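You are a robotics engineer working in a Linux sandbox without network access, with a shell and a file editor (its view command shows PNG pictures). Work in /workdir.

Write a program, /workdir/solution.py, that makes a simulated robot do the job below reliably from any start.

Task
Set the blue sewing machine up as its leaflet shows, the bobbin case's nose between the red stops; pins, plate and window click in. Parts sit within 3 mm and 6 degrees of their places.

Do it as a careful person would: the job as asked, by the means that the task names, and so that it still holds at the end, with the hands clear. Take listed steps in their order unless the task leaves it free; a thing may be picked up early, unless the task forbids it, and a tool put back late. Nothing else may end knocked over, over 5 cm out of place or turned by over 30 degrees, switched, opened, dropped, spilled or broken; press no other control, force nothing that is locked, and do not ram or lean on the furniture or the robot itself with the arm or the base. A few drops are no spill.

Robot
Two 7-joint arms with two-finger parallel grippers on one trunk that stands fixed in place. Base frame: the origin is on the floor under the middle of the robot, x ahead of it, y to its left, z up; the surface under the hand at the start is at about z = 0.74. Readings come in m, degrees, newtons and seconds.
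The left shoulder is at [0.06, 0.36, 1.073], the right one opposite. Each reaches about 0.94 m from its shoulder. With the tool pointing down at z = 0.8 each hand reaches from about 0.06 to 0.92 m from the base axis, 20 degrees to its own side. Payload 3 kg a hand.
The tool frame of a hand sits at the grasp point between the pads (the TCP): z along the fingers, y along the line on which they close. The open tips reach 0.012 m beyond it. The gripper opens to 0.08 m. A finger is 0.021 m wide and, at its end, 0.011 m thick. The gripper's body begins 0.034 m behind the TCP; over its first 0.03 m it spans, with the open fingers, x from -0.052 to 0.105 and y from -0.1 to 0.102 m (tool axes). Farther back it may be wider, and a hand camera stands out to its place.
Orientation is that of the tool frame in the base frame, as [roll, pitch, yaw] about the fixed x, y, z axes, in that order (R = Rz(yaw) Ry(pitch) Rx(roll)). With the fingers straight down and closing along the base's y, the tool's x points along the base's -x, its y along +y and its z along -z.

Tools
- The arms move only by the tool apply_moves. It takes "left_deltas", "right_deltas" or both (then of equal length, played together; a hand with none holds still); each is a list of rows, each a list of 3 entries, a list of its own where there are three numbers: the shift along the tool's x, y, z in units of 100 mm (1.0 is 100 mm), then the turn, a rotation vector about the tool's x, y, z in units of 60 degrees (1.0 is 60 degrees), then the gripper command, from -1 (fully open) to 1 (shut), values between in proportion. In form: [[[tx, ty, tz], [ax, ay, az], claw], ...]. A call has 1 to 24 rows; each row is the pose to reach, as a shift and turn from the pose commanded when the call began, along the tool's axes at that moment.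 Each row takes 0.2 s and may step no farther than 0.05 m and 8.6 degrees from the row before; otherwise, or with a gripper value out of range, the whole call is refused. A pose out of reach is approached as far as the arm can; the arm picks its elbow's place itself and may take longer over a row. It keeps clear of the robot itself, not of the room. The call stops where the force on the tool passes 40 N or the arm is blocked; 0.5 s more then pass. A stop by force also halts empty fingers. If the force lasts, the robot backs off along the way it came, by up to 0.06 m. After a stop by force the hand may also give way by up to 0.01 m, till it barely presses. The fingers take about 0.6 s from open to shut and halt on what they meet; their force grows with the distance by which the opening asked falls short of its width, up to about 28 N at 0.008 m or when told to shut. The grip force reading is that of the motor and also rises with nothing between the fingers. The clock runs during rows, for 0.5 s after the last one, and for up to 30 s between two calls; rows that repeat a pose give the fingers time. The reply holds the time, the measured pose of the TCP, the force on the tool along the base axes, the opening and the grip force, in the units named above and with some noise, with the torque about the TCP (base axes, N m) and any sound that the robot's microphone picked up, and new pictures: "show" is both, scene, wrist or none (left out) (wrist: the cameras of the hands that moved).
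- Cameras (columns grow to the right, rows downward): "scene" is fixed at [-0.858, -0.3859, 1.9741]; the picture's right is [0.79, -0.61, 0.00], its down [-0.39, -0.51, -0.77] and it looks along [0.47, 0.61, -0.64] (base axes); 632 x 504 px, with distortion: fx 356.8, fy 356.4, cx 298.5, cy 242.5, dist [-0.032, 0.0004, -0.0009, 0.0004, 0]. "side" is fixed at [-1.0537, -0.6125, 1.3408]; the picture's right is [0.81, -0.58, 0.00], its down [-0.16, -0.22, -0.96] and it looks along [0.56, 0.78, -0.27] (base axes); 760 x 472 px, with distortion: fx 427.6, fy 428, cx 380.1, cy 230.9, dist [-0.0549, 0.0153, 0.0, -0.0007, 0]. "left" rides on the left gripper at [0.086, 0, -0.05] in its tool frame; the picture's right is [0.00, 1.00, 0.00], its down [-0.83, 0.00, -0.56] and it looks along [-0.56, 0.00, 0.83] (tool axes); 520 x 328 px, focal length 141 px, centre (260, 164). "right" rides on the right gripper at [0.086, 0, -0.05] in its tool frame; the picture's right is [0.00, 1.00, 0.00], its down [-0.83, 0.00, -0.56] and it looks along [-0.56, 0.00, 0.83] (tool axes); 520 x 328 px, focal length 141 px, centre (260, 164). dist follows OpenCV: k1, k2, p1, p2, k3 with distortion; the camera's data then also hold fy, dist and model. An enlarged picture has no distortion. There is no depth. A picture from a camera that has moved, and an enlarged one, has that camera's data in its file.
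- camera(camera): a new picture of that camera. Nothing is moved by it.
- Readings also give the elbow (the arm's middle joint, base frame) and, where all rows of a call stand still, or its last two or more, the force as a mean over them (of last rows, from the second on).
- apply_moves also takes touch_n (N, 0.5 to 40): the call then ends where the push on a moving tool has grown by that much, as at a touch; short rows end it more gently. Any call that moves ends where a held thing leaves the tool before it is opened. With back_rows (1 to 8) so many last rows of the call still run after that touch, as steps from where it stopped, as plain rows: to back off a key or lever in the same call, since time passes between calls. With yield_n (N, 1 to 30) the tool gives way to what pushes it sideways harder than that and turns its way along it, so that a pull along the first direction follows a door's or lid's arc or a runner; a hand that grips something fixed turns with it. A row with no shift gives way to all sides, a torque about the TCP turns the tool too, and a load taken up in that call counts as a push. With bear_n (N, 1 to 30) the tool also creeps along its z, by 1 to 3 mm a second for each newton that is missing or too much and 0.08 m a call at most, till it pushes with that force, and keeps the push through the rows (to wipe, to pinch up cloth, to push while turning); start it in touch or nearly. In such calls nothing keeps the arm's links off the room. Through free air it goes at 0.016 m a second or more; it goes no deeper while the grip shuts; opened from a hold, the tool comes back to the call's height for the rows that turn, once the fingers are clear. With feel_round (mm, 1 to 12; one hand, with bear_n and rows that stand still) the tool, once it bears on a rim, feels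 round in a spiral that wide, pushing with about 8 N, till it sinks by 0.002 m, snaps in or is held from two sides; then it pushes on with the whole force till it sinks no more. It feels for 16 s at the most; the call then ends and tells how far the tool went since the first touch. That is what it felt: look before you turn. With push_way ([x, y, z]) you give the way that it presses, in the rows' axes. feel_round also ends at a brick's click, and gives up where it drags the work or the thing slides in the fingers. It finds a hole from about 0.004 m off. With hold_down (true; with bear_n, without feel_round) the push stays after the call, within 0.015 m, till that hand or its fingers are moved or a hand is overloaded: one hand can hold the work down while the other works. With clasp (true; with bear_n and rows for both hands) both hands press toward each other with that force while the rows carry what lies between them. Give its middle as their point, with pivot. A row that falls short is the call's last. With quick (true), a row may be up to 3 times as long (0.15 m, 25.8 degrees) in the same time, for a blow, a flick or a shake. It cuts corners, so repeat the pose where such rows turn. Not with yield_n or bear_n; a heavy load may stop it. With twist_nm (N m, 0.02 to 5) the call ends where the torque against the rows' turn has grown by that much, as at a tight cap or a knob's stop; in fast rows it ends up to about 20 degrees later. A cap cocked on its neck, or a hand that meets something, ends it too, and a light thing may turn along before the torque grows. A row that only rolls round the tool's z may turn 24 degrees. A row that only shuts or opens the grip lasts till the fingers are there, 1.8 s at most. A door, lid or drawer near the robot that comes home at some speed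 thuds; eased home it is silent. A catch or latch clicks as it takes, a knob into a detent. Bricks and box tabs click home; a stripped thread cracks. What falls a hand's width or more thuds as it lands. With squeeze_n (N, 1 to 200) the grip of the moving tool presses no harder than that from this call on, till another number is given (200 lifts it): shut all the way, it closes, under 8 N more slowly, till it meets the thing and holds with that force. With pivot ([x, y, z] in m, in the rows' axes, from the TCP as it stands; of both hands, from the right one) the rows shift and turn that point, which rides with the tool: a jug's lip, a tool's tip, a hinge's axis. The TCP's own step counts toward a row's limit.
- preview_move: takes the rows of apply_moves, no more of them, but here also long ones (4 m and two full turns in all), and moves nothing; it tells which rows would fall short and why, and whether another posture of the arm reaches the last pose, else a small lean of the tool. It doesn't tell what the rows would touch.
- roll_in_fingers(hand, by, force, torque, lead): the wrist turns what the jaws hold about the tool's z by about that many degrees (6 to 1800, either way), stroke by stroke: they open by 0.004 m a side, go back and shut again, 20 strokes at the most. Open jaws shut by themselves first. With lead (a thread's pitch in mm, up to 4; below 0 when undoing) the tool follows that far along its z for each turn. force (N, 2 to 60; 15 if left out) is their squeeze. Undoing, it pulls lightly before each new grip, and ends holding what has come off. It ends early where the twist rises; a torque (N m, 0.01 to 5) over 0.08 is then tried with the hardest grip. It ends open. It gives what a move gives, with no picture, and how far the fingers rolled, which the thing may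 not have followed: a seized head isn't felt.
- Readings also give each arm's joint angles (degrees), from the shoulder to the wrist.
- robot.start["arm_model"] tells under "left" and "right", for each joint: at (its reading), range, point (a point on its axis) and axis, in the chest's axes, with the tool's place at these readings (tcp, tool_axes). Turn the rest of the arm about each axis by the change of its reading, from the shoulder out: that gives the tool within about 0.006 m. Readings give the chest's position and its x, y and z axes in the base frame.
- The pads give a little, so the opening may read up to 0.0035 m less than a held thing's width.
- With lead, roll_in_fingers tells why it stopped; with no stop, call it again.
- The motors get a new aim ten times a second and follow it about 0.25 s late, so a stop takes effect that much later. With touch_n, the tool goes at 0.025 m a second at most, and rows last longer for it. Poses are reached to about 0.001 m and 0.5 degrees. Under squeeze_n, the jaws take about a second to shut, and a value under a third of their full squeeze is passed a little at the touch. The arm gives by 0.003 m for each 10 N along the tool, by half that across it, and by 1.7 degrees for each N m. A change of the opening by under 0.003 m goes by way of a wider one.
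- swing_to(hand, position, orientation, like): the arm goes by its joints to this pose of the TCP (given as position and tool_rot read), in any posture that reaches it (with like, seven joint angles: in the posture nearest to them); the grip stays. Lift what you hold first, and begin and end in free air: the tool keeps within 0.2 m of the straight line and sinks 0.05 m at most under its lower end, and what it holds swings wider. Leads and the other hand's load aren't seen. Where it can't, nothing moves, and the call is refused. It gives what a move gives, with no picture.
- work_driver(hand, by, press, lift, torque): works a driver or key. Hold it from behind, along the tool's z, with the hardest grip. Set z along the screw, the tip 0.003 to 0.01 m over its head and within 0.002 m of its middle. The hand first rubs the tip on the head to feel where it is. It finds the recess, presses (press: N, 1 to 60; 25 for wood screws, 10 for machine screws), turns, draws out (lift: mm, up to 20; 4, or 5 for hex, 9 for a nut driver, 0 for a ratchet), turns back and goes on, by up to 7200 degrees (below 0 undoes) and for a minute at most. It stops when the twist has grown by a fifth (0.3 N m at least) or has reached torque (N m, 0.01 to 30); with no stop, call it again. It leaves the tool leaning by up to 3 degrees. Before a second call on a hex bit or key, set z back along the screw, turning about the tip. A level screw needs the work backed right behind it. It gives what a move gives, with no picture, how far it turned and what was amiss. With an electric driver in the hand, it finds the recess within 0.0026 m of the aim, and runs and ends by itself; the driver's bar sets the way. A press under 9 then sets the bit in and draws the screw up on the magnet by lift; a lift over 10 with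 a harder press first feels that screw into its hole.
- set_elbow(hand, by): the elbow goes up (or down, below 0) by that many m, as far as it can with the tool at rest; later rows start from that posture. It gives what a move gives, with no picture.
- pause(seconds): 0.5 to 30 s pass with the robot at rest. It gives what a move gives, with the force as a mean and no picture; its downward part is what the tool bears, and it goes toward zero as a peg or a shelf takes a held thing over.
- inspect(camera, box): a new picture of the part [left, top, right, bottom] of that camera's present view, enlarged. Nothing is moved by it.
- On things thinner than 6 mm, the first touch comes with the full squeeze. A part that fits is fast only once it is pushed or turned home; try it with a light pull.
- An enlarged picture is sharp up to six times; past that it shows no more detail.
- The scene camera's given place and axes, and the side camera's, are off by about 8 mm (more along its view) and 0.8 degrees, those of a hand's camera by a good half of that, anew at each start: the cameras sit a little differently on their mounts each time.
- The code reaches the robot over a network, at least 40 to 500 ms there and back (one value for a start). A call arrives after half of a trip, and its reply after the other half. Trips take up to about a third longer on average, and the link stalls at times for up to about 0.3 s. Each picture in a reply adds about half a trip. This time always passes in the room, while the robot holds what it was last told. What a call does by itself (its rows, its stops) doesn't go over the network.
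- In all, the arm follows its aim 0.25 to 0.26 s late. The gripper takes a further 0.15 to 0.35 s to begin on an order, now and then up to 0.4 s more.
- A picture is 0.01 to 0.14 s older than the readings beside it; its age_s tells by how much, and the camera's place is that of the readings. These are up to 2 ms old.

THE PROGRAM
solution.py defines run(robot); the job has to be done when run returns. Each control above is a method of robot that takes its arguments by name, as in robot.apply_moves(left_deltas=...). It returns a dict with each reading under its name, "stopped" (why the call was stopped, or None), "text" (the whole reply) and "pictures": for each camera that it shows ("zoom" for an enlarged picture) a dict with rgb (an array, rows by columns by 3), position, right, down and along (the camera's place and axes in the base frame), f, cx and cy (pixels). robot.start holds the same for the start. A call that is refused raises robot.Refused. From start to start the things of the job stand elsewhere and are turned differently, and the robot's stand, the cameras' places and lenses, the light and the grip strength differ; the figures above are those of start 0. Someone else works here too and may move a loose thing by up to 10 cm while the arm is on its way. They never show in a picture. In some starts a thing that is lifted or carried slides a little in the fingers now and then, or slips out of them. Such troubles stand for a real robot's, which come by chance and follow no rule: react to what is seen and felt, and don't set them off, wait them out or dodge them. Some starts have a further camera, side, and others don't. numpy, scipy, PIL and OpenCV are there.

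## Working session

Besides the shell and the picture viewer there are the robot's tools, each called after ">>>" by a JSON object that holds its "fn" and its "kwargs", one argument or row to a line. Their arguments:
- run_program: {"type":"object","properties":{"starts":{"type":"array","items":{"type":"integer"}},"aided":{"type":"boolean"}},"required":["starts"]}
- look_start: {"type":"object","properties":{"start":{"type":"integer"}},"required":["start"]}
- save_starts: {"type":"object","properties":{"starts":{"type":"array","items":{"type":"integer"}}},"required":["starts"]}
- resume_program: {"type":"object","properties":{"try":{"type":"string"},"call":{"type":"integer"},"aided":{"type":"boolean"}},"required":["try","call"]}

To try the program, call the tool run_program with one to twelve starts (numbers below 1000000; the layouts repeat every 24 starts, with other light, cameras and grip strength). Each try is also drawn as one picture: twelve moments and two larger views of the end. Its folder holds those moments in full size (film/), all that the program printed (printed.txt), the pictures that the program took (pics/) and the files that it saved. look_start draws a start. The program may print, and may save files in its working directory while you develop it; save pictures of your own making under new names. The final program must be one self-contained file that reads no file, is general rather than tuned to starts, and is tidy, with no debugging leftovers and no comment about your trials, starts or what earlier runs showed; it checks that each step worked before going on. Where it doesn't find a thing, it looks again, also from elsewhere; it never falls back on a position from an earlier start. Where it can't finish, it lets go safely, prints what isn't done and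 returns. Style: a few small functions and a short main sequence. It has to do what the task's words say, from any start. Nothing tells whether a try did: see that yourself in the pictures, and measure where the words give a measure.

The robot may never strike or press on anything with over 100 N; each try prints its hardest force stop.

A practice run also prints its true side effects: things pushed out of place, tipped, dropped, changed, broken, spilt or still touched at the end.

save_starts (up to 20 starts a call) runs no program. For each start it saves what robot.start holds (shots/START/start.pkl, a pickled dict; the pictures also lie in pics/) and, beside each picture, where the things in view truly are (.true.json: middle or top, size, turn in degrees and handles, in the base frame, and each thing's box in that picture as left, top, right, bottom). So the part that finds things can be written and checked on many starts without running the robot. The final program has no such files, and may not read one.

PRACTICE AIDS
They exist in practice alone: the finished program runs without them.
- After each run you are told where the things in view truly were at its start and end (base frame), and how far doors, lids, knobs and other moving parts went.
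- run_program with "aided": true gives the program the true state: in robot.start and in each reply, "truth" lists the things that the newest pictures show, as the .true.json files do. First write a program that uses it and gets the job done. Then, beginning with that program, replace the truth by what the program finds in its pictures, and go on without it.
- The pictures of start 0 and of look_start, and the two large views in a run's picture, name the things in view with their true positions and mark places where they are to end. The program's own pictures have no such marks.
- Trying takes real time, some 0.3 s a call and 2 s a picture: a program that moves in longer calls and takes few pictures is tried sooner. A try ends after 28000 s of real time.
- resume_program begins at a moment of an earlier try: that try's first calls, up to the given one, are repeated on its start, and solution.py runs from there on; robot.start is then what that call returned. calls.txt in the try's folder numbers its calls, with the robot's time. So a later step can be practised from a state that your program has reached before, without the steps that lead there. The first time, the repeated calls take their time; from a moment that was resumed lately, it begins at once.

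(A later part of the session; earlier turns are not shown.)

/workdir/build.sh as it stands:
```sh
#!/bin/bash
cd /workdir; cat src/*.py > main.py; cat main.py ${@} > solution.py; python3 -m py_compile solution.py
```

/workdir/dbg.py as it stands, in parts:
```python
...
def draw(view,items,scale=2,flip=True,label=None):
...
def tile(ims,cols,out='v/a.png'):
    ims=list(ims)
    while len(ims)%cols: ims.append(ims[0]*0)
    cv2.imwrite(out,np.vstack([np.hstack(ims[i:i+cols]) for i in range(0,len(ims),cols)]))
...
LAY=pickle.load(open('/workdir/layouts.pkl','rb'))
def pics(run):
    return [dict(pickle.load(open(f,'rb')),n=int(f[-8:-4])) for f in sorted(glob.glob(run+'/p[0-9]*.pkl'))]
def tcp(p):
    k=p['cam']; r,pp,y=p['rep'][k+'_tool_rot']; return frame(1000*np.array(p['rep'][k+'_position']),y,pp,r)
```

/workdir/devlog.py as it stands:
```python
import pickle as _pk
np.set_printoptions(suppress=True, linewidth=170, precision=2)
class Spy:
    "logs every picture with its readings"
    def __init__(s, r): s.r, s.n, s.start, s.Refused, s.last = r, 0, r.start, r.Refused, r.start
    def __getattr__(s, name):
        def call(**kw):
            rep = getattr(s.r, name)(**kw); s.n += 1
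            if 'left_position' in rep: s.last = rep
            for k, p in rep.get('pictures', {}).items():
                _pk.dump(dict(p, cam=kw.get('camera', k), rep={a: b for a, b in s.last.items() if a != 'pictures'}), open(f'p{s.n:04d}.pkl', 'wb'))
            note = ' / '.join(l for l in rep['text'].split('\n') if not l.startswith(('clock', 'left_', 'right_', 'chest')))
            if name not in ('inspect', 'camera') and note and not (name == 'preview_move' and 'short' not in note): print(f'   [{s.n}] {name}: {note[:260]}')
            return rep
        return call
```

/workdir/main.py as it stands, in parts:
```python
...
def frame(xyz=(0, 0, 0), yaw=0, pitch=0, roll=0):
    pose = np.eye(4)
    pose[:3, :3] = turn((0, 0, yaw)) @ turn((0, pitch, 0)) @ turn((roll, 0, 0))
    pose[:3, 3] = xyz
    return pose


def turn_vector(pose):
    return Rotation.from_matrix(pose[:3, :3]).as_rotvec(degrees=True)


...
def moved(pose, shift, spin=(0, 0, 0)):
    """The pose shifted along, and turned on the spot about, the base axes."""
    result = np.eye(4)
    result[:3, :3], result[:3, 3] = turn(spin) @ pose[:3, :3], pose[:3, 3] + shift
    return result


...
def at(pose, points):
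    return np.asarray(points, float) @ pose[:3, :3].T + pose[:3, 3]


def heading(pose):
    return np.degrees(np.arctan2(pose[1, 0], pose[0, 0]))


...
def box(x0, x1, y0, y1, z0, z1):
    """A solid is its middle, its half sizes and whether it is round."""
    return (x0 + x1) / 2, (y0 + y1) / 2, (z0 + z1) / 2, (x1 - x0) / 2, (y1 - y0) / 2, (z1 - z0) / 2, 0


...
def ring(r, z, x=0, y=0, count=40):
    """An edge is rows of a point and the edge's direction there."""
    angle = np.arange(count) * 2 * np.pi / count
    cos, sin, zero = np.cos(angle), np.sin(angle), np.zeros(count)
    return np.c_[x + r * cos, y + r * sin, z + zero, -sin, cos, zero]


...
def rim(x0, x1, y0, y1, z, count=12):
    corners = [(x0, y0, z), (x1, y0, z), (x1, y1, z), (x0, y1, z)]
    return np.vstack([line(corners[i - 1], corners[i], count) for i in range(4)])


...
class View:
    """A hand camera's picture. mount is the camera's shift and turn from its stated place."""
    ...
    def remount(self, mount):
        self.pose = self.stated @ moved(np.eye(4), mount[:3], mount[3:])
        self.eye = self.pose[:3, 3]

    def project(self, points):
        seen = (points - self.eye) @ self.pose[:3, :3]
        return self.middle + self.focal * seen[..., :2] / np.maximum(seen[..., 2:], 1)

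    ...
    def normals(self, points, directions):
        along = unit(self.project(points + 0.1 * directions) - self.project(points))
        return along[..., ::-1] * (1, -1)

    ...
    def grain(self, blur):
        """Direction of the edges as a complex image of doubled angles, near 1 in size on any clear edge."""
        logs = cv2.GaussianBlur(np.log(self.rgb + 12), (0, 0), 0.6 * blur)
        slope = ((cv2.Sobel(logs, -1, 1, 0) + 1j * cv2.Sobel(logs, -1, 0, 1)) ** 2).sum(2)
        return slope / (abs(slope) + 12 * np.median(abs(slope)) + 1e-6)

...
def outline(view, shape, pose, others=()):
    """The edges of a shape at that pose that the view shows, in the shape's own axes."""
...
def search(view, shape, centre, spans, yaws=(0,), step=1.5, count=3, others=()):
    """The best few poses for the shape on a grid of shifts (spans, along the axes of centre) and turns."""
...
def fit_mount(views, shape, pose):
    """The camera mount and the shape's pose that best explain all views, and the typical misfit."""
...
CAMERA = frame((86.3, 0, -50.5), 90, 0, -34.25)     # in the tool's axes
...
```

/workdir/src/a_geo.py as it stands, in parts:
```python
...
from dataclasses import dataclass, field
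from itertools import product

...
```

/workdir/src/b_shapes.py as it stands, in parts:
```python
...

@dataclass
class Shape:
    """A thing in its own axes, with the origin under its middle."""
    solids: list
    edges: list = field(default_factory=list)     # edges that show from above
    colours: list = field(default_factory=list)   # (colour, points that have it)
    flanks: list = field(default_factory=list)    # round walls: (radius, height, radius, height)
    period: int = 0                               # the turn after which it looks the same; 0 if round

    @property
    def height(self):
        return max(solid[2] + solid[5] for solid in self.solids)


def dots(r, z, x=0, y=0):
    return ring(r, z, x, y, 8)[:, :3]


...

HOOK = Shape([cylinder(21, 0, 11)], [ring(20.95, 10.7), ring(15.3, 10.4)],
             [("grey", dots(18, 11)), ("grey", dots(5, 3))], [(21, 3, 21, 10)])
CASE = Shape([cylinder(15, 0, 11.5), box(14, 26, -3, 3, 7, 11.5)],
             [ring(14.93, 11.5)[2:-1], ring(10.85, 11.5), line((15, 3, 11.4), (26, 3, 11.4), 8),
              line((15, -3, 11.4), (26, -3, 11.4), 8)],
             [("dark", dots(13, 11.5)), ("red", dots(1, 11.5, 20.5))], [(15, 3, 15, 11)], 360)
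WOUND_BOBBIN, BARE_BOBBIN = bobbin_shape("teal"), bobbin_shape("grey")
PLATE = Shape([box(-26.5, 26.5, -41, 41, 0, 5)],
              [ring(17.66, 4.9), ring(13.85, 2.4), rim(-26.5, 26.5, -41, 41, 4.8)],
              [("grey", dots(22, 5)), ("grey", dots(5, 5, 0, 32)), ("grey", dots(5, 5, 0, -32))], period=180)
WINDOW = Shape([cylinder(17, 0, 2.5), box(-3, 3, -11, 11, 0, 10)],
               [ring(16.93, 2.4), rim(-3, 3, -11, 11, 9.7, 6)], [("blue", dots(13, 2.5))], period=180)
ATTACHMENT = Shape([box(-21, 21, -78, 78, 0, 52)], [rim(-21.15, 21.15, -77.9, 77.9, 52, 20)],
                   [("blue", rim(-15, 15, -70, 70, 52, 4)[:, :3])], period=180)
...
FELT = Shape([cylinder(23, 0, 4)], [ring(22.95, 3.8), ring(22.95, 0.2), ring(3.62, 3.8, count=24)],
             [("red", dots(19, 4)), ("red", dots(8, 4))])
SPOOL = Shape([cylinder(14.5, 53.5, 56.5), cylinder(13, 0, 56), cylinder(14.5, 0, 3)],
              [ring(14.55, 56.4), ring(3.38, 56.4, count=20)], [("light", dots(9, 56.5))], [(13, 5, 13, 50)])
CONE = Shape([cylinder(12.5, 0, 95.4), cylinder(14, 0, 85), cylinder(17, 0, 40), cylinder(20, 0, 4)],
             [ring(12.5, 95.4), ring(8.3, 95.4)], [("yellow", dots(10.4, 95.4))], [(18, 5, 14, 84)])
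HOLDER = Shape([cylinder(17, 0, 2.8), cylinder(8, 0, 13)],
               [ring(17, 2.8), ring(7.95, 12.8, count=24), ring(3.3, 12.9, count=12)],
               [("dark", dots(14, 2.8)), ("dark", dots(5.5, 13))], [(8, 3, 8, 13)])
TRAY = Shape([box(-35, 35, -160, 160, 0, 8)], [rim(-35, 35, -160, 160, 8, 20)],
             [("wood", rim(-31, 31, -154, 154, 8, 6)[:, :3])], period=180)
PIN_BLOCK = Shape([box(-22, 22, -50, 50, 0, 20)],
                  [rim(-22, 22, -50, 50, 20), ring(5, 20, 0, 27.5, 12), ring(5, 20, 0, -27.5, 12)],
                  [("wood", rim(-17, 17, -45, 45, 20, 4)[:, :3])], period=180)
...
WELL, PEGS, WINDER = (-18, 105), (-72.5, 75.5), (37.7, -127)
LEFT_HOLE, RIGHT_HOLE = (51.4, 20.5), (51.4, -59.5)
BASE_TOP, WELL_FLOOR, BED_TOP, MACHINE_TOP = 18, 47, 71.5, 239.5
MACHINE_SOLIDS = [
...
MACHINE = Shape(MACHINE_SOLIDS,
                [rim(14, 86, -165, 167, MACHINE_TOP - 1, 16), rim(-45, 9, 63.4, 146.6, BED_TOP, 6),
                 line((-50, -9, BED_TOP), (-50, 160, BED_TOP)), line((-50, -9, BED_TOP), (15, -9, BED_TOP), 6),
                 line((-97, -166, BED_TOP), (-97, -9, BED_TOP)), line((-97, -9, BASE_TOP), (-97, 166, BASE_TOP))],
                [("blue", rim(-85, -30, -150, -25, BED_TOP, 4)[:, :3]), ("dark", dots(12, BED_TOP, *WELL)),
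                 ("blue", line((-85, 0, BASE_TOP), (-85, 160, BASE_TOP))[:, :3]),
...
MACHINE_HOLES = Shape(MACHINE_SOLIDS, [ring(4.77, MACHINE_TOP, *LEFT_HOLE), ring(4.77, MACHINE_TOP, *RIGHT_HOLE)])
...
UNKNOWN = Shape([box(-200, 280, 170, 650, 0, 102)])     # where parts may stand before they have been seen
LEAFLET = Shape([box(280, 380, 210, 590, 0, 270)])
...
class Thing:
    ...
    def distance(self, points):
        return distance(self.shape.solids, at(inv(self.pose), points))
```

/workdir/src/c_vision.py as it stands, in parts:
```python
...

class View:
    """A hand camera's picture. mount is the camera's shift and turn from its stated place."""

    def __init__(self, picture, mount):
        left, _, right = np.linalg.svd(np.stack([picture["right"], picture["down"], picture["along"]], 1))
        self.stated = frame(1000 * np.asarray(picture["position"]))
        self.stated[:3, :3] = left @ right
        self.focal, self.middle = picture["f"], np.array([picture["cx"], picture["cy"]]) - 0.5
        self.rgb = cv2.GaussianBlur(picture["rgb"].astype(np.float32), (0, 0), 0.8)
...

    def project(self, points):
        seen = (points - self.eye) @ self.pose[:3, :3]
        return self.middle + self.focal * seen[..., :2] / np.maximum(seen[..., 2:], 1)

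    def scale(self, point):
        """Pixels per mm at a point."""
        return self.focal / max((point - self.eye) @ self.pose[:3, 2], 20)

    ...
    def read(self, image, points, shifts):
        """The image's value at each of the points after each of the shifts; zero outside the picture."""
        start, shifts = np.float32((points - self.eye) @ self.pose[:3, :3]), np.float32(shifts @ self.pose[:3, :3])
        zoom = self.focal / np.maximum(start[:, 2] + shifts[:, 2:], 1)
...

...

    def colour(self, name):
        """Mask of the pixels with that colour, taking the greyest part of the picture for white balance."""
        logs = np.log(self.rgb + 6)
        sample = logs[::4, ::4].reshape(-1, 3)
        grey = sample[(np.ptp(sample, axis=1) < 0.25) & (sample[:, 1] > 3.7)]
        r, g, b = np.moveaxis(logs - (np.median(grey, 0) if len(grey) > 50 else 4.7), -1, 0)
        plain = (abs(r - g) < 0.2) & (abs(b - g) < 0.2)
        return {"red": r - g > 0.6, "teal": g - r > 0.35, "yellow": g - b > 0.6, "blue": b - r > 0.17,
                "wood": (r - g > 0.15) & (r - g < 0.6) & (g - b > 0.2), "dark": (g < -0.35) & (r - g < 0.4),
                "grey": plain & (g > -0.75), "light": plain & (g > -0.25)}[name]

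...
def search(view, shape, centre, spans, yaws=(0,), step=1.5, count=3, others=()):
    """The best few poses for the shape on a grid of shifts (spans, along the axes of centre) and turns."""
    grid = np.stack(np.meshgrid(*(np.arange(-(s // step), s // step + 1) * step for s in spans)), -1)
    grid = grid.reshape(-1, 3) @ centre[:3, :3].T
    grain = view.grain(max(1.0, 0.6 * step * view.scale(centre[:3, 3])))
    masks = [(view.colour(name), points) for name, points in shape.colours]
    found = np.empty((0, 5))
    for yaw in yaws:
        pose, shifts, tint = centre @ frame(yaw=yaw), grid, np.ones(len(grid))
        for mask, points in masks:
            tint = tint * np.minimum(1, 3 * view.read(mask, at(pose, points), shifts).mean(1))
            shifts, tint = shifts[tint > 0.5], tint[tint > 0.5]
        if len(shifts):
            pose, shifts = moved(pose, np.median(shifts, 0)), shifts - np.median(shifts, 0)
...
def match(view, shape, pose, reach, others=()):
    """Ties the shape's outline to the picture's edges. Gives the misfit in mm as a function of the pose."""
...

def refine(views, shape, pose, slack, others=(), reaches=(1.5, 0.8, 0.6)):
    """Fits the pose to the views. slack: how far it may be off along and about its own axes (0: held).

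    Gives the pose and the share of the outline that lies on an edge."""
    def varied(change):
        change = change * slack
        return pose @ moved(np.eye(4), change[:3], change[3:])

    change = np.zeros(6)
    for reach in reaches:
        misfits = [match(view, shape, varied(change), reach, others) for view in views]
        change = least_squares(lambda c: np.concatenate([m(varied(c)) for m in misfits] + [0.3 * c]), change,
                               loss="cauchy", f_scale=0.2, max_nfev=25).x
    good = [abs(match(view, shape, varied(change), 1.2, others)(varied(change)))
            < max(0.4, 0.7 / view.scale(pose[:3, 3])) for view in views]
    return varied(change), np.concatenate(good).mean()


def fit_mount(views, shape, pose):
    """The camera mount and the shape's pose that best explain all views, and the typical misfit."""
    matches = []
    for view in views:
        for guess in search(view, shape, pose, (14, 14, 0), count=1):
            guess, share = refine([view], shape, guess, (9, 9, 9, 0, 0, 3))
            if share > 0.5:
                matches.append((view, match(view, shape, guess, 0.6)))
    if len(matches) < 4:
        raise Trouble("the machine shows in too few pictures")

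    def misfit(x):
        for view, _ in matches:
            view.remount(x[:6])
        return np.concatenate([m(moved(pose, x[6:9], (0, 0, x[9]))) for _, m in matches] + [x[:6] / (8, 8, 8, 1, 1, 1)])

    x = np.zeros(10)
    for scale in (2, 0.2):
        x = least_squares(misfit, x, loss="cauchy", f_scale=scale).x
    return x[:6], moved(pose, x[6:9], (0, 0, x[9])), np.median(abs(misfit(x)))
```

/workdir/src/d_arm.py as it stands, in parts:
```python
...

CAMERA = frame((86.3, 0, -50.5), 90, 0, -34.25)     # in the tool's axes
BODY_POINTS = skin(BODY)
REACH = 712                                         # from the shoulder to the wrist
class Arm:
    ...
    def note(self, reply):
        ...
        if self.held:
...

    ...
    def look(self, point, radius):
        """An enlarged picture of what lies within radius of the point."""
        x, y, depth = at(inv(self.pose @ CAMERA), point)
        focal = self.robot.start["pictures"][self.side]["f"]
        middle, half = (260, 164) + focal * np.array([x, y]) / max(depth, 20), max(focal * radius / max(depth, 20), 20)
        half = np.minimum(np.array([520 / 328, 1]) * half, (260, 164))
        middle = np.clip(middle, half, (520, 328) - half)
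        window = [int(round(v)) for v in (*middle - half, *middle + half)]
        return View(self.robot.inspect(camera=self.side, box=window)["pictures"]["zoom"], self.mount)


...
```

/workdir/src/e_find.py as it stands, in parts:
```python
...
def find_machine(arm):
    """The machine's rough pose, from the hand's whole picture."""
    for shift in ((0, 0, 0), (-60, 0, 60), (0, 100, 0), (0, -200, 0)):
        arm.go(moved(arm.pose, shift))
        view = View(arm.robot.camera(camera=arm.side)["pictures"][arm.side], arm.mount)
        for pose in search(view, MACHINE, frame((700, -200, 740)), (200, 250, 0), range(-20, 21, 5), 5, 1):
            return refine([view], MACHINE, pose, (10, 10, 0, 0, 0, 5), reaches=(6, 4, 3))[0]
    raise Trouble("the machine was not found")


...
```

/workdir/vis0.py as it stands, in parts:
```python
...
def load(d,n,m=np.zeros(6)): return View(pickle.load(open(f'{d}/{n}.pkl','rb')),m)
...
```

```bash
cd /workdir; cat > t8.py <<'E'
from dbg import *
res={}
for s in (1,3,4,5,6,7,8,9):
    P=pics(f'runs/010_start{s}'); T=frame((*LAY[s][0]*1000,740))
    R=[p for p in P if p['cam']=='right'][1:]
    Lf=[p for p in P if p['cam']=='left'][4:]
    felts=[np.array(t['centre'])*1000-(0,0,2) for t in LAY[s][1] if t['name']=='spool felt']
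    v0=View(Lf[0],np.zeros(6)); F=frame(min(felts,key=lambda f:norm(v0.project(f)-(260,164))))
    Lf=[p for p in Lf if norm(View(p,np.zeros(6)).project(F[:3,3])-(260,164))<120]
    for key,ps,shape,T0 in (('R',R,MACHINE_HOLES,T),('L',Lf,FELT,F)):
      for mode in (0,1,2,3):
        vs=[View(p,np.zeros(6)) for p in ps]
        for v,p in zip(vs,ps):
            t=tcp(p)@CAMERA; d=turn_vector(v.stated@inv(t))
            if mode: v.stated=moved(tcp(p),0,d*(0,0,1,.5)[mode])@CAMERA; v.remount(np.zeros(6))
        m,pose,e=fit_mount(vs,shape,T0)
        res.setdefault((key,mode),[]).append([*(pose[:3,3]-T0[:3,3]),heading(pose),e])
for k,r in res.items(): print(k,'mean',np.mean(r,0).round(3).tolist(),'sd',np.std(r,0))
E
python3 t8.py
```

```text
('R', 0) mean [0.811, -0.611, 0.107, -0.079, 0.074] sd [0.54 0.5  0.34 0.13 0.01]
('R', 1) mean [0.594, -0.757, 0.64, 0.117, 0.089] sd [0.11 0.2  0.47 0.09 0.01]
('R', 2) mean [0.58, -0.659, 0.534, 0.108, 0.081] sd [0.13 0.29 0.51 0.1  0.01]
('R', 3) mean [0.586, -0.711, 0.562, 0.118, 0.084] sd [0.09 0.24 0.43 0.09 0.01]
('L', 0) mean [-0.067, 0.003, 0.12, -0.07, 0.135] sd [0.3  0.29 0.27 3.25 0.02]
('L', 1) mean [-0.168, 0.085, -0.301, 0.923, 0.134] sd [0.29 0.3  0.49 1.2  0.02]
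('L', 2) mean [-0.111, 0.083, -0.322, 0.454, 0.14] sd [0.32 0.34 0.3  1.48 0.02]
('L', 3) mean [-0.137, 0.085, -0.339, 0.684, 0.131] sd [0.29 0.31 0.39 1.15 0.02]
```

```bash
cd /workdir; python3 - <<'E'
s=open('src/c_vision.py').read()
a=s.index('class View'); b=s.index('    def project')
s=s[:a]+'''CAMERA = frame((86, 0, -50), 90, 0, -34.25)     # in the tool's axes


class View:
    """A picture from a hand at that pose. mount is the camera's shift and turn from its stated place."""

    def __init__(self, picture, hand, mount):
        self.hand = hand
        self.focal, self.middle = picture["f"], np.array([picture["cx"], picture["cy"]]) - 0.5
        self.rgb = cv2.GaussianBlur(picture["rgb"].astype(np.float32), (0, 0), 0.8)
        self.size = np.array(self.rgb.shape[1::-1])
        self.remount(mount)

    def remount(self, mount):
        self.pose = self.hand @ CAMERA @ moved(np.eye(4), mount[:3], mount[3:])
        self.eye = self.pose[:3, 3]

'''+s[b:]
open('src/c_vision.py','w').write(s)
s=open('src/d_arm.py').read()
s=s.replace("CAMERA = frame((86.3, 0, -50.5), 90, 0, -34.25)     # in the tool's axes\n","")
s=s.replace('''        return View(self.robot.inspect(camera=self.side, box=window)["pictures"]["zoom"], self.mount)''','''        reply = self.robot.inspect(camera=self.side, box=window)
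        self.note(reply)
        return View(reply["pictures"]["zoom"], self.pose, self.mount)''')
open('src/d_arm.py','w').write(s)
s=open('src/e_find.py').read()
s=s.replace('["pictures"][arm.side], arm.mount)','["pictures"][arm.side], arm.pose, arm.mount)')
open('src/e_find.py','w').write(s)
s=open('src/b_shapes.py').read()
s=s.replace("LEFT_HOLE, RIGHT_HOLE = (51.4, 20.5), (51.4, -59.5)","LEFT_HOLE, RIGHT_HOLE = (52, 19.8), (52, -60.2)").replace("71.5, 239.5","71.5, 240")
open('src/b_shapes.py','w').write(s)
s=open('devlog.py').read()
s=s.replace("('clock', 'left_', 'right_', 'chest')","('clock', 'left_', 'right_', 'chest', 'left joints', 'right joints')")
open('devlog.py','w').write(s)
E
cat >> dbg.py <<'E'
def V(p,m=np.zeros(6)): return View(p,tcp(p),m)
E
./build.sh; cat > t9.py <<'E'
from dbg import *
ims=[]; out={}
for s in (1,3,4,5,6,7,8,9):
    P=pics(f'runs/010_start{s}'); T=frame((*LAY[s][0]*1000,740))
    Lf=[p for p in P if p['cam']=='left'][4:]
    felts=[np.array(t['centre'])*1000-(0,0,2) for t in LAY[s][1] if t['name']=='spool felt']
    v0=V(Lf[0]); F=frame(min(felts,key=lambda f:norm(v0.project(f)-(260,164))))
    isf=[norm(V(p).project(F[:3,3])-(260,164))<120 for p in Lf]
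    m,pose,e=fit_mount([V(p) for p,i in zip(Lf,isf) if i],FELT,F); out[s]=m
    ws=[V(p,m) for p,i in zip(Lf,isf) if not i]
    W=Shape([box(-32,-27,-50,50,-60,0),box(27,35,-50,50,-60,0)],[rim(-27,27,-41.6,41.6,0,24),ring(25.3,-21.2),ring(21.7,-21.2)])
    p,sh=refine(ws,W,T@frame((*WELL,BED_TOP)),(2,2,0,0,0,0),reaches=(1.2,.8,.6))
    print(s,m,len(ws),p[:3,3]-T[:3,3],sh)
    if s in (3,4,8): ims+=[draw(v,[(W,p)],1.5) for v in ws]
tile(ims,2); pickle.dump(out,open('mounts010.pkl','wb'))
print(P[-1]['rep'].keys(),P[-1]['rep']['clock'],P[-2]['rep']['clock'],P[-1]['rep']['text'][:300])
E
python3 t9.py
```

```text
1 [  1.52  -6.14 -11.62  -0.35  -0.08   0.31] 1 [-18.32 105.02  71.5 ] 0.879746835443038
3 [ 0.6  -8.2  -0.04 -0.49 -0.17  0.01] 2 [-18.21 104.82  71.5 ] 0.9315476190476191
4 [-3.56 -3.89  2.59  0.12 -0.22 -0.07] 2 [-18.01 105.03  71.5 ] 0.8779761904761905
5 [-0.02 -0.78 -6.87 -0.28  0.31 -0.13] 1 [-18.73 105.16  71.5 ] 0.8875
6 [ 3.18 -4.81  2.12 -0.1  -0.06 -0.09] 1 [-18.25 105.08  71.5 ] 0.8375
7 [ 1.12 -0.57 -0.76  0.54  0.08  0.3 ] 1 [-17.93 105.33  71.5 ] 0.6875
8 [ 6.3   2.87 -0.37  0.31 -0.02 -0.14] 2 [-17.87 105.19  71.5 ] 0.8690476190476191
9 [ 5.85 -1.29  9.12 -0.04  0.05  0.06] 2 [-18.04 104.94  71.5 ] 0.8125
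dict_keys(['stopped', 'text', 'clock', 'left_position', 'left_tool_rot', 'left_force', 'left_wrist_torque', 'left_gripper_width', 'left_grasp_force', 'left_joint angles', 'left_elbow', 'right_position', 'right_tool_rot', 'right_force', 'right_wrist_torque', 'right_gripper_width', 'right_grasp_force', 'right_joint angles', 'right_elbow', "left joints allow a turn about the tool's z of", 'chest position', 'chest axes']) 63.3 60.0 clock: 63.3
left_position: [0.6395, -0.0979, 0.9567]
left_tool_rot: [-179.9, 19.6, -179.8]
left_force: [-0.4, -0.1, -0.7]
left_wrist_torque: [0.01, -0.01, 0.01]
left_gripper_width: 0.08
left_grasp_force: 0.0
left_joint angles: [32.3, 33.7, 9.3, 92.1, -26.6, 42.1, 57.5]
left_elbow: [0.2606, 0.2168, 1
```

View /workdir/v/a.png

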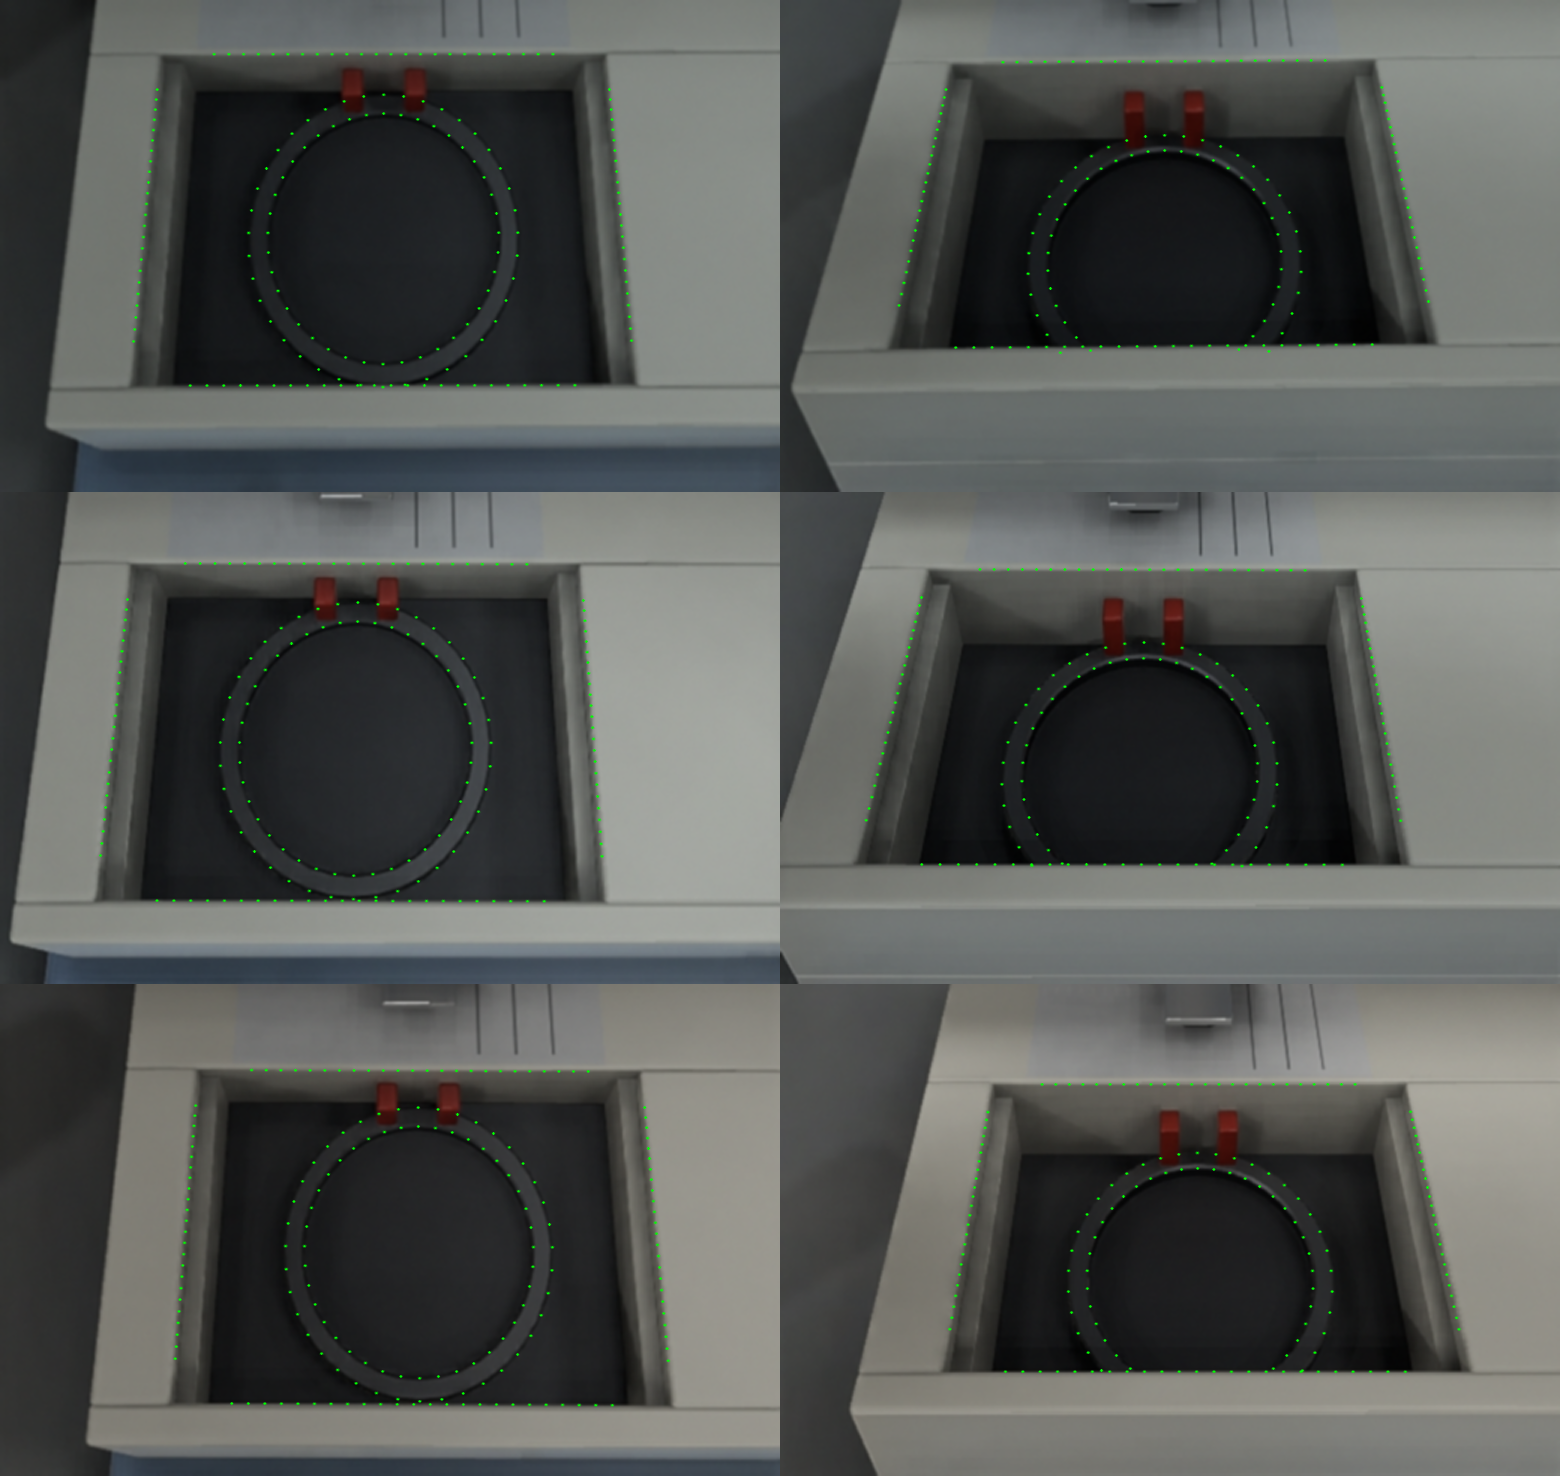

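```bash
cd /workdir; sed -i 's/LEFT_HOLE, RIGHT_HOLE = (52, 19.8), (52, -60.2)/LEFT_HOLE, RIGHT_HOLE = (52, 20), (52, -60)/' src/b_shapes.py; ./build.sh; cat > t7.py <<'E'
from dbg import *
import sys,time
from multiprocessing import Pool
KINDS=[('spool felt',FELT,13),('hook plate',PLATE,13),('bobbin window',WINDOW,13),('flat-bed attachment',ATTACHMENT,0),('sewing cone',CONE,0),('thread spool',SPOOL,0),('rotary hook',HOOK,0),('bobbin case',CASE,0),('wound bobbin',WOUND_BOBBIN,0),('bare bobbin',BARE_BOBBIN,0),('spool holder',HOLDER,0),('block',PIN_BLOCK,0),('tray',TRAY,0)]
MO=pickle.load(open('mounts010.pkl','rb'))
def one(s):
    M=frame((*LAY[s][0]*1000,740)); fixed=[Thing('',MACHINE,M),Thing('',LEAFLET,M)]
    vs=[V(p,MO[s]) for p in pics(f'runs/010_start{s}') if p['cam']=='left'][:4]
    truth=list(LAY[s][1])
    truth.append(dict(name='block',centre=np.mean([t['centre'] for t in truth if t['name']=='spool pin'],0)))
    truth.append(dict(name='tray',centre=np.array([t['centre'] for t in truth if t['name']=='bobbin window'][0])-(0,.01,0)))
    out={}
    for name,shape,z in KINDS:
        c=[]
        size=max(max(b[3:5]) for b in shape.solids); step=1.5 if size<30 else 2.5
        yaws=np.arange(0,shape.period or 1,np.degrees(2*step/max(size,25)))
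        for v,(x,y) in zip(vs,((-75, 230), (95, 230), (95, 490), (-75, 490))):
            for p in search(v,shape,M@frame((x,y,z)),(130,170,0),yaws,step,3):
                if min(f.distance(p[:3,3]+(0,0,5)) for f in fixed)<5: continue
                p,sh=refine([v],shape,p,(3,3,0,0,0,5*bool(shape.period)),reaches=(2*step/1.5,1.2,1))
                c.append((sh,p))
        tr=np.array([t_['centre'][:2] for t_ in truth if t_['name']==name])*1000
        c=[(sh,norm(tr-p[:2,3],axis=1).min()) for sh,p in c]
        good=sorted([a for a in c if a[1]<4],reverse=True); bad=sorted([a for a in c if a[1]>=4],reverse=True)
        out[name]=(f"{good[0][0]:.2f}@{good[0][1]:.0f}" if good else ' --   ')+(f"/{bad[0][0]:.2f}@{bad[0][1]:<3.0f}" if bad else '/ --     ')
    return out
with Pool(2) as P: R=P.map(one,(1,3,4,5,6,7,8,9))
for n,_,_ in KINDS: print(n[-8:].ljust(9),' '.join(r[n] for r in R))
E
OMP_NUM_THREADS=1 timeout 550 python3 -u t7.py
```

```text
ool felt  0.83@0/0.31@6   0.81@0/0.29@6   0.80@1/0.28@5   0.90@0/0.26@14  0.83@0/0.23@4   0.84@1/0.35@5   0.86@0/0.30@7   0.90@0/0.28@5  
ok plate  1.00@1/0.50@9   0.99@0/0.36@10  1.00@0/0.47@211 0.98@1/0.39@13  0.88@0/0.44@11  1.00@1/0.44@15  0.98@0/0.53@15  0.86@0/0.31@134
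n window  0.78@0/0.41@179 0.80@0/0.42@165 0.89@0/0.30@198 0.89@1/0.27@142 0.89@0/0.47@190 0.73@1/0.29@231 0.78@1/0.30@208 0.73@0/0.30@8  
tachment  0.72@2/0.50@16  0.88@0/0.57@8   0.72@1/0.54@14  0.72@2/0.53@171 0.99@0/0.63@298 0.66@1/0.55@292 0.65@1/0.54@18  0.53@1/0.40@274
ing cone  0.78@1/0.44@5   0.78@1/0.65@6   0.81@0/0.53@4   0.50@1/0.40@5   0.82@0/0.42@5   0.49@0/0.37@5   0.57@1/0.39@4   0.75@1/0.63@6  
ad spool  0.75@1/0.43@430 0.72@0/0.44@6   0.79@1/0.57@318 0.81@1/0.40@247 0.67@0/0.38@248 0.53@2/0.57@244 0.59@0/0.45@69  0.59@0/0.44@369
ary hook  0.78@1/0.38@99  0.81@0/0.39@5   0.80@1/0.39@6   0.72@0/0.46@5   0.93@0/0.43@6   0.99@2/0.46@4   0.64@0/0.43@5   0.89@1/0.37@5  
bin case   --   /0.84@6    --   /0.74@5   0.50@4/0.77@5    --   /0.81@6   0.44@4/0.79@5   0.38@4/0.77@6    --   /0.81@6    --   /0.79@7  
d bobbin  0.75@1/0.38@117 0.75@1/0.36@9   0.73@0/0.38@6   0.77@0/0.30@8   0.43@1/0.45@272  --   /0.27@106 0.79@0/0.38@13  0.55@1/0.32@212
e bobbin  0.50@0/0.75@53  0.61@1/0.75@56  0.59@0/0.73@77  0.73@1/0.77@84  0.50@1/0.45@223 0.50@0/0.73@119 0.77@0/0.79@138 0.55@1/0.55@50 
l holder  0.71@1/0.42@108 0.73@2/0.45@278 0.90@1/0.40@75  0.72@2/0.30@260 0.79@1/0.43@354 0.63@2/0.36@178 0.73@1/0.38@203 0.81@1/0.34@130
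block     0.78@1/0.42@10  0.78@0/0.43@10  0.61@1/0.42@222 0.72@1/0.40@309 0.72@1/0.49@9   0.72@1/0.50@7   0.76@1/0.52@9   0.79@1/0.46@11 
tray      0.80@2/0.75@27  0.73@1/0.93@26  0.67@1/0.69@107 0.71@2/0.70@26  1.00@3/0.93@27  0.85@3/0.93@27  1.00@2/0.97@27  1.00@2/0.91@27 
```

```bash
cd /workdir; cat >> t7.py <<'E'
E
python3 - <<'E'
s=open('/workdir/t7.py').read()
s=s.replace("                c.append((sh,p))\n","""                e=outline(v,shape,p); pts=at(p,e[:,:3]); nn=v.normals(pts,e[:,3:]@p[:3,:3].T)@(1,-1j)
                g=v.grain(1.0); val=(v.read(g,pts,np.zeros((1,3)))[0]*nn**2)
                c.append((((np.cos(np.angle(val))>.85)&(abs(val)>.3)).mean() if sys.argv[1]=='a' else val.real.mean(),p))
""").replace("a[1]<4]","a[1]<7]").replace("a[1]>=4]","a[1]>=20]")
open('/workdir/t7.py','w').write(s)
E
OMP_NUM_THREADS=1 timeout 280 python3 -u t7.py a;OMP_NUM_THREADS=1 timeout 280 python3 -u t7.py b
```

```text
ool felt  0.95@1/ --      0.97@0/ --      0.95@0/ --      0.98@1/ --      0.98@1/ --      0.96@2/ --      0.98@0/ --      0.99@0/ --     
ok plate  1.00@0/0.45@429 1.00@1/0.50@345 1.00@0/0.50@302 0.99@1/0.47@470 1.00@0/0.58@144 1.00@1/0.52@324 0.99@0/0.66@414 0.99@0/0.55@378
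n window  0.73@0/0.45@179 0.73@0/0.45@165 0.78@0/0.36@198 0.83@1/0.27@141 0.75@0/0.64@190 0.81@1/0.40@231 0.81@0/0.39@187 0.73@0/0.38@211
tachment  0.86@2/0.53@115 0.97@0/0.34@293 0.97@1/0.55@120 0.70@2/0.60@150 0.95@0/0.59@142 0.95@1/0.56@132 0.93@1/0.45@134 0.96@1/0.50@141
ing cone  1.00@1/0.22@443 0.78@1/0.22@370 0.99@0/0.29@458 0.89@1/0.25@273 1.00@0/0.19@363 0.98@0/0.29@254 0.99@1/0.19@48  0.99@1/0.18@429
ad spool  0.94@1/0.44@316 0.89@0/0.55@317 0.93@1/0.64@385 0.86@1/0.61@247 0.84@0/0.42@296 0.85@2/0.61@315 0.81@0/0.52@274 0.72@0/0.64@369
ary hook  0.80@1/0.70@277 0.83@0/0.83@319 1.00@1/0.68@110 0.87@0/0.64@268 0.99@0/0.64@185 1.00@2/0.76@205 0.80@0/0.48@248 1.00@1/0.73@179
bin case  0.87@6/0.32@114 0.83@5/0.36@159 0.85@5/0.40@145 0.90@6/0.28@133 0.84@5/0.35@164 0.89@6/0.30@188 0.83@6/0.30@105 0.84@7/0.26@119
d bobbin  0.91@1/0.39@126 0.95@1/0.29@286 0.93@0/0.27@198 0.98@0/ --      0.93@1/0.25@272  --   /0.34@92  0.96@0/0.34@140 0.91@1/0.25@212
e bobbin  0.77@0/0.91@53  0.88@1/0.95@56  0.89@0/0.95@253 0.84@1/0.98@84  0.98@1/0.98@223 0.88@0/1.00@258 0.89@0/0.96@138 0.86@1/0.91@50 
l holder  0.73@1/0.63@108 0.79@2/0.60@278 0.83@1/0.63@75  0.77@2/0.57@265 0.83@1/0.64@354 0.74@2/0.62@178 0.72@1/0.60@424 0.86@1/0.58@287
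block     0.83@1/0.43@169 0.85@0/0.42@231 0.83@1/0.47@164 0.81@1/0.51@40  0.83@1/0.46@158 0.82@1/0.39@137 0.83@1/0.44@91  0.82@1/0.42@153
tray      0.80@1/0.75@27  0.96@1/0.68@27  0.76@2/0.71@67  1.00@2/0.74@25  0.65@3/0.57@67  0.71@3/0.65@62  0.72@1/0.70@67  0.65@1/0.62@93 
ool felt  0.92@1/ --      0.93@1/ --      0.90@1/ --      0.92@1/ --      0.93@1/ --      0.92@1/ --      0.90@1/ --      0.91@0/ --     
ok plate  0.97@0/0.44@429 0.96@0/0.50@345 0.95@1/0.47@302 0.96@1/0.41@470 0.95@0/0.56@144 0.92@1/0.51@324 0.94@0/0.57@414 0.95@0/0.51@378
n window  0.72@0/0.49@179 0.70@0/0.39@147 0.79@0/0.43@220 0.75@1/0.44@141 0.72@0/0.58@190 0.75@1/0.43@161 0.74@0/0.45@175 0.73@1/0.37@211
tachment  0.79@2/0.41@115 0.95@0/0.25@307 0.89@1/0.47@120 0.71@2/0.42@171 0.89@0/0.49@26  0.88@1/0.36@292 0.86@1/0.41@134 0.91@1/0.50@141
ing cone  0.97@1/0.19@443 0.76@1/0.23@366 0.97@0/0.25@458 0.90@1/0.28@279 0.97@0/0.27@363 0.97@0/0.23@254 0.98@1/0.27@189 0.97@1/0.23@445
ad spool  0.91@1/0.41@406 0.87@0/0.52@317 0.89@1/0.56@385 0.90@1/0.57@247 0.91@0/0.44@81  0.92@2/0.55@315 0.87@0/0.58@69  0.83@0/0.57@369
ary hook  0.77@1/0.59@277 0.82@0/0.64@319 0.97@1/0.62@110 0.85@0/0.58@142 0.97@0/0.56@82  0.96@2/0.62@205 0.80@0/0.43@246 0.97@1/0.66@179
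bin case  0.89@6/0.33@107 0.84@5/0.33@159 0.85@5/0.37@145 0.86@6/0.28@143 0.84@5/0.33@164 0.88@6/0.35@188 0.85@6/0.32@76  0.88@7/0.27@119
d bobbin  0.95@1/0.34@126 0.95@1/0.23@298 0.96@0/0.23@198 0.98@0/ --      0.92@1/0.17@293  --   /0.39@103 0.96@0/0.19@140 0.95@1/0.18@191
e bobbin  0.76@0/0.95@53  0.92@1/0.95@56  0.86@0/0.96@77  0.87@1/0.98@84  0.97@1/0.92@201 0.88@0/0.94@119 0.95@0/0.96@138 0.89@1/0.95@50 
l holder  0.70@1/0.69@108 0.84@2/0.59@216 0.86@1/0.63@75  0.74@2/0.58@260 0.76@1/0.64@408 0.72@2/0.59@172 0.69@1/0.62@197 0.82@1/0.62@290
block     0.74@1/0.38@79  0.78@0/0.42@215 0.75@1/0.36@239 0.76@1/0.45@40  0.74@1/0.36@145 0.77@1/0.38@135 0.80@1/0.36@91  0.72@1/0.37@153
tray      0.70@1/0.67@27  0.90@1/0.64@27  0.71@2/0.68@67  0.95@2/0.69@25  0.60@3/0.55@67  0.63@3/0.59@27  0.68@1/0.71@67  0.62@1/0.59@93 
```

```bash
cd /workdir; python3 - <<'E'
s=open('src/c_vision.py').read()
a=s.index('def refine('); b=s.index('def fit_mount')
s=s[:a]+'''def refine(views, shape, pose, slack, others=(), reaches=(1.5, 0.8, 0.6)):
    """Fits the pose to the views. slack: how far it may be off along and about its own axes (0: held)."""
    def varied(change):
        change = change * slack
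        return pose @ moved(np.eye(4), change[:3], change[3:])

    change = np.zeros(6)
    for reach in reaches:
        misfits = [match(view, shape, varied(change), reach, others) for view in views]
        change = least_squares(lambda c: np.concatenate([m(varied(c)) for m in misfits] + [0.3 * c]), change,
                               loss="cauchy", f_scale=0.2, max_nfev=25).x
    return varied(change)


def agreement(view, shape, pose, others=()):
    """How well the picture's edges run along the shape's outline, from 0 to 1."""
    edges = outline(view, shape, pose, others)
    points = at(pose, edges[:, :3])
    normals = view.normals(points, edges[:, 3:] @ pose[:3, :3].T) @ (1, -1j)
    grain = view.grain(max(1.0, 0.4 * view.scale(pose[:3, 3])))
    return (view.read(grain, points, np.zeros((1, 3)))[0] @ normals ** 2).real / max(len(edges), 15)


'''+s[b:]
s=s.replace('''            guess, share = refine([view], shape, guess, (9, 9, 9, 0, 0, 3))
            if share > 0.5:''','''            guess = refine([view], shape, guess, (9, 9, 9, 0, 0, 3))
            if agreement(view, shape, guess) > 0.6:''')
s=s.replace('"teal": g - r > 0.35','"teal": g - r > 0.2')
s=s.replace('''    def colour(self, name):
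        """Mask of the pixels with that colour, taking the greyest part of the picture for white balance."""
''','''    @cached_property
    def colours(self):
        """Masks of the pixels of each colour, taking the greyest part of the picture for white balance."""
''').replace('''"light": plain & (g > -0.25)}[name]''','''"light": plain & (g > -0.25)}''').replace("view.colour(name)","view.colours[name]")
open('src/c_vision.py','w').write(s)
s=open('src/a_geo.py').read()
s=s.replace("from itertools","from functools import cached_property\nfrom itertools")
open('src/a_geo.py','w').write(s)
s=open('src/b_shapes.py').read()
s=s.replace('''    period: int = 0                               # the turn after which it looks the same; 0 if round
''','''    period: int = 0                               # the turn after which it looks the same; 0 if round
    levels: tuple = (0,)                          # how high above the table it may lie
''')
s=s.replace('''("grey", dots(5, 5, 0, -32))], period=180)''','''("grey", dots(5, 5, 0, -32))],
              period=180, levels=ON_TRAY)''')
s=s.replace('''[("blue", dots(13, 2.5))], period=180)''','''[("blue", dots(13, 2.5))],
               period=180, levels=ON_TRAY)''')
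s=s.replace('''("red", dots(8, 4))])''','''("red", dots(8, 4))], levels=ON_TRAY)''')
s=s.replace('''HOOK = Shape(''','''ON_TRAY = (13, 0)
HOOK = Shape(''')
s=s.replace('''        return max(solid[2] + solid[5] for solid in self.solids)
''','''        return max(solid[2] + solid[5] for solid in self.solids)

    @property
    def radius(self):
        return max(max(abs(x) + a, abs(y) + b) for x, y, _, a, b, _, _ in self.solids)
''')
open('src/b_shapes.py','w').write(s)
s=open('src/e_find.py').read()
s=s.replace("reaches=(6, 4, 3))[0]","reaches=(6, 4, 3))")
s+='''def is_taken(place, thing, things):
    """Whether another thing is known to stand at that place."""
    return any(other.distance(np.r_[place[:2], other.pose[2, 3] + 2]) < 3 for other in things
               if other is not thing and other.pose is not None and other.shape not in (TRAY, UNKNOWN))


def spot(sights, thing, things, span):
    """The pose of the thing within span of the point of one of the sights (a view and a point), or None."""
    shape, best = thing.shape, (0.6, None)
    step = 1.5 if shape.radius < 30 else 2.5
    yaws = np.arange(0, shape.period or 1, np.degrees(2 * step / max(shape.radius, 25)))
    for (view, point), level in product(sights, shape.levels):
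        centre = frame((*point[:2], things[0].pose[2, 3] + level))
        for pose in search(view, shape, centre, (span, span, 0), yaws, step, 4):
            if not is_taken(pose[:3, 3], thing, things):
                pose = refine([view], shape, pose, (3, 3, 0, 0, 0, 5 * bool(shape.period)), reaches=(1.3 * step, 1, 0.8))
                best = max(best, (agreement(view, shape, pose) + level / 100, pose), key=lambda item: item[0])
    thing.score = best[0]
    return best[1]


'''
open('src/e_find.py','w').write(s)
E
sed -i 's/^@dataclass$/@dataclass(eq=False)/' src/b_shapes.py; ./build.sh; cat > t7.py <<'E'
from dbg import *
import sys,time
from multiprocessing import Pool
KINDS=[('spool felt',FELT),('spool felt',FELT),('hook plate',PLATE),('sewing cone',CONE),('flat-bed attachment',ATTACHMENT),('block',PIN_BLOCK),('bobbin case',CASE),('thread spool',SPOOL),('bobbin window',WINDOW),('wound bobbin',WOUND_BOBBIN),('rotary hook',HOOK),('bare bobbin',BARE_BOBBIN),('spool holder',HOLDER)]
MO=pickle.load(open('mounts010.pkl','rb'))
def one(s):
    M=frame((*LAY[s][0]*1000,740)); things=[Thing('',MACHINE,M),Thing('',LEAFLET,M)]
    vs=[V(p,MO[s]) for p in pics(f'runs/010_start{s}') if p['cam']=='left'][:4]
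    sights=[(v,at(M,(x,y,0))) for v,(x,y) in zip(vs,((-75, 230), (95, 230), (95, 490), (-75, 490)))]
    truth=list(LAY[s][1])
    truth.append(dict(name='block',centre=np.mean([t['centre'] for t in truth if t['name']=='spool pin'],0)))
    out=[]; t0=time.time()
    for name,shape in KINDS:
        t=Thing(name,shape); things.append(t); t.pose=spot(sights,t,things,160)
        tr=np.array([t_['centre'][:2] for t_ in truth if t_['name']==name])*1000
        out.append(f"{t.score:.2f}@{norm(tr-t.pose[:2,3],axis=1).min():<4.1f}z{t.pose[2,3]-740:<2.0f}" if t.pose is not None else '    --      ')
    return out+[f'{time.time()-t0:.0f}s']
with Pool(2) as P: R=P.map(one,(1,3,4,5,6,7,8,9))
for i,(n,_) in enumerate(KINDS+[('t',0)]): print(n[-8:].ljust(9),' '.join(r[i] for r in R))
E
OMP_NUM_THREADS=1 timeout 550 python3 -u t7.py
```

```text
ool felt  1.05@1.1 z13 1.06@0.7 z13 1.03@0.5 z13 1.05@0.5 z13 1.06@1.1 z13 1.05@1.1 z13 1.03@0.6 z13 1.04@0.4 z13
ool felt  0.99@0.5 z13 1.04@0.2 z13 1.01@0.3 z13 1.05@0.9 z13 1.03@0.7 z13 1.03@2.2 z13 1.00@0.2 z13 1.02@0.4 z13
ok plate  1.10@0.5 z13 1.09@0.2 z13 1.08@0.6 z13 1.09@1.5 z13 1.08@0.3 z13 1.05@0.7 z13 1.07@0.1 z13 1.08@0.4 z13
ing cone  0.97@0.6 z0  0.76@0.8 z0  0.97@0.3 z0  0.90@0.8 z0  0.97@0.4 z0  0.97@0.4 z0  0.98@0.5 z0  0.97@0.8 z0 
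tachment  0.79@2.3 z0  0.95@0.4 z0  0.89@0.6 z0  0.84@1.2 z0  0.89@0.1 z0  0.87@2.2 z0  0.86@1.3 z0  0.91@0.8 z0 
block     0.74@0.9 z0  0.78@0.5 z0  0.75@0.9 z0  0.76@1.1 z0  0.74@1.0 z0  0.77@0.9 z0  0.80@1.1 z0  0.72@1.0 z0 
bin case  0.83@6.4 z0  0.84@5.4 z0  0.89@4.5 z0  0.86@5.9 z0  0.84@5.3 z0  0.85@5.6 z0  0.85@5.5 z0  0.88@6.8 z0 
ad spool  0.91@0.6 z0  0.88@0.2 z0  0.89@0.6 z0  0.90@0.8 z0  0.91@0.5 z0  0.92@1.6 z0  0.87@0.2 z0  0.83@0.2 z0 
n window  0.85@0.4 z13 0.83@0.4 z13 0.91@0.3 z13 0.88@1.0 z13 0.85@0.2 z13 0.85@1.5 z13 0.87@0.4 z13 0.86@0.9 z13
d bobbin  0.95@0.6 z0  0.95@0.7 z0  0.96@0.1 z0  0.98@0.3 z0  0.92@0.7 z0  0.94@0.3 z0  0.96@0.5 z0  0.95@1.1 z0 
ary hook  0.77@0.6 z0  0.82@0.4 z0  0.97@0.5 z0  0.85@0.5 z0  0.97@0.4 z0  0.96@2.0 z0  0.80@0.4 z0  0.97@0.8 z0 
e bobbin  0.76@0.4 z0  0.92@1.3 z0  0.86@0.2 z0  0.87@0.6 z0  0.97@0.5 z0  0.88@0.5 z0  0.95@0.1 z0  0.89@1.3 z0 
l holder  0.69@0.6 z0  0.84@1.5 z0  0.86@0.9 z0  0.74@1.7 z0  0.76@0.5 z0  0.72@2.1 z0  0.69@0.8 z0  0.82@0.6 z0 
t         50s 50s 44s 39s 53s 53s 49s 50s
```

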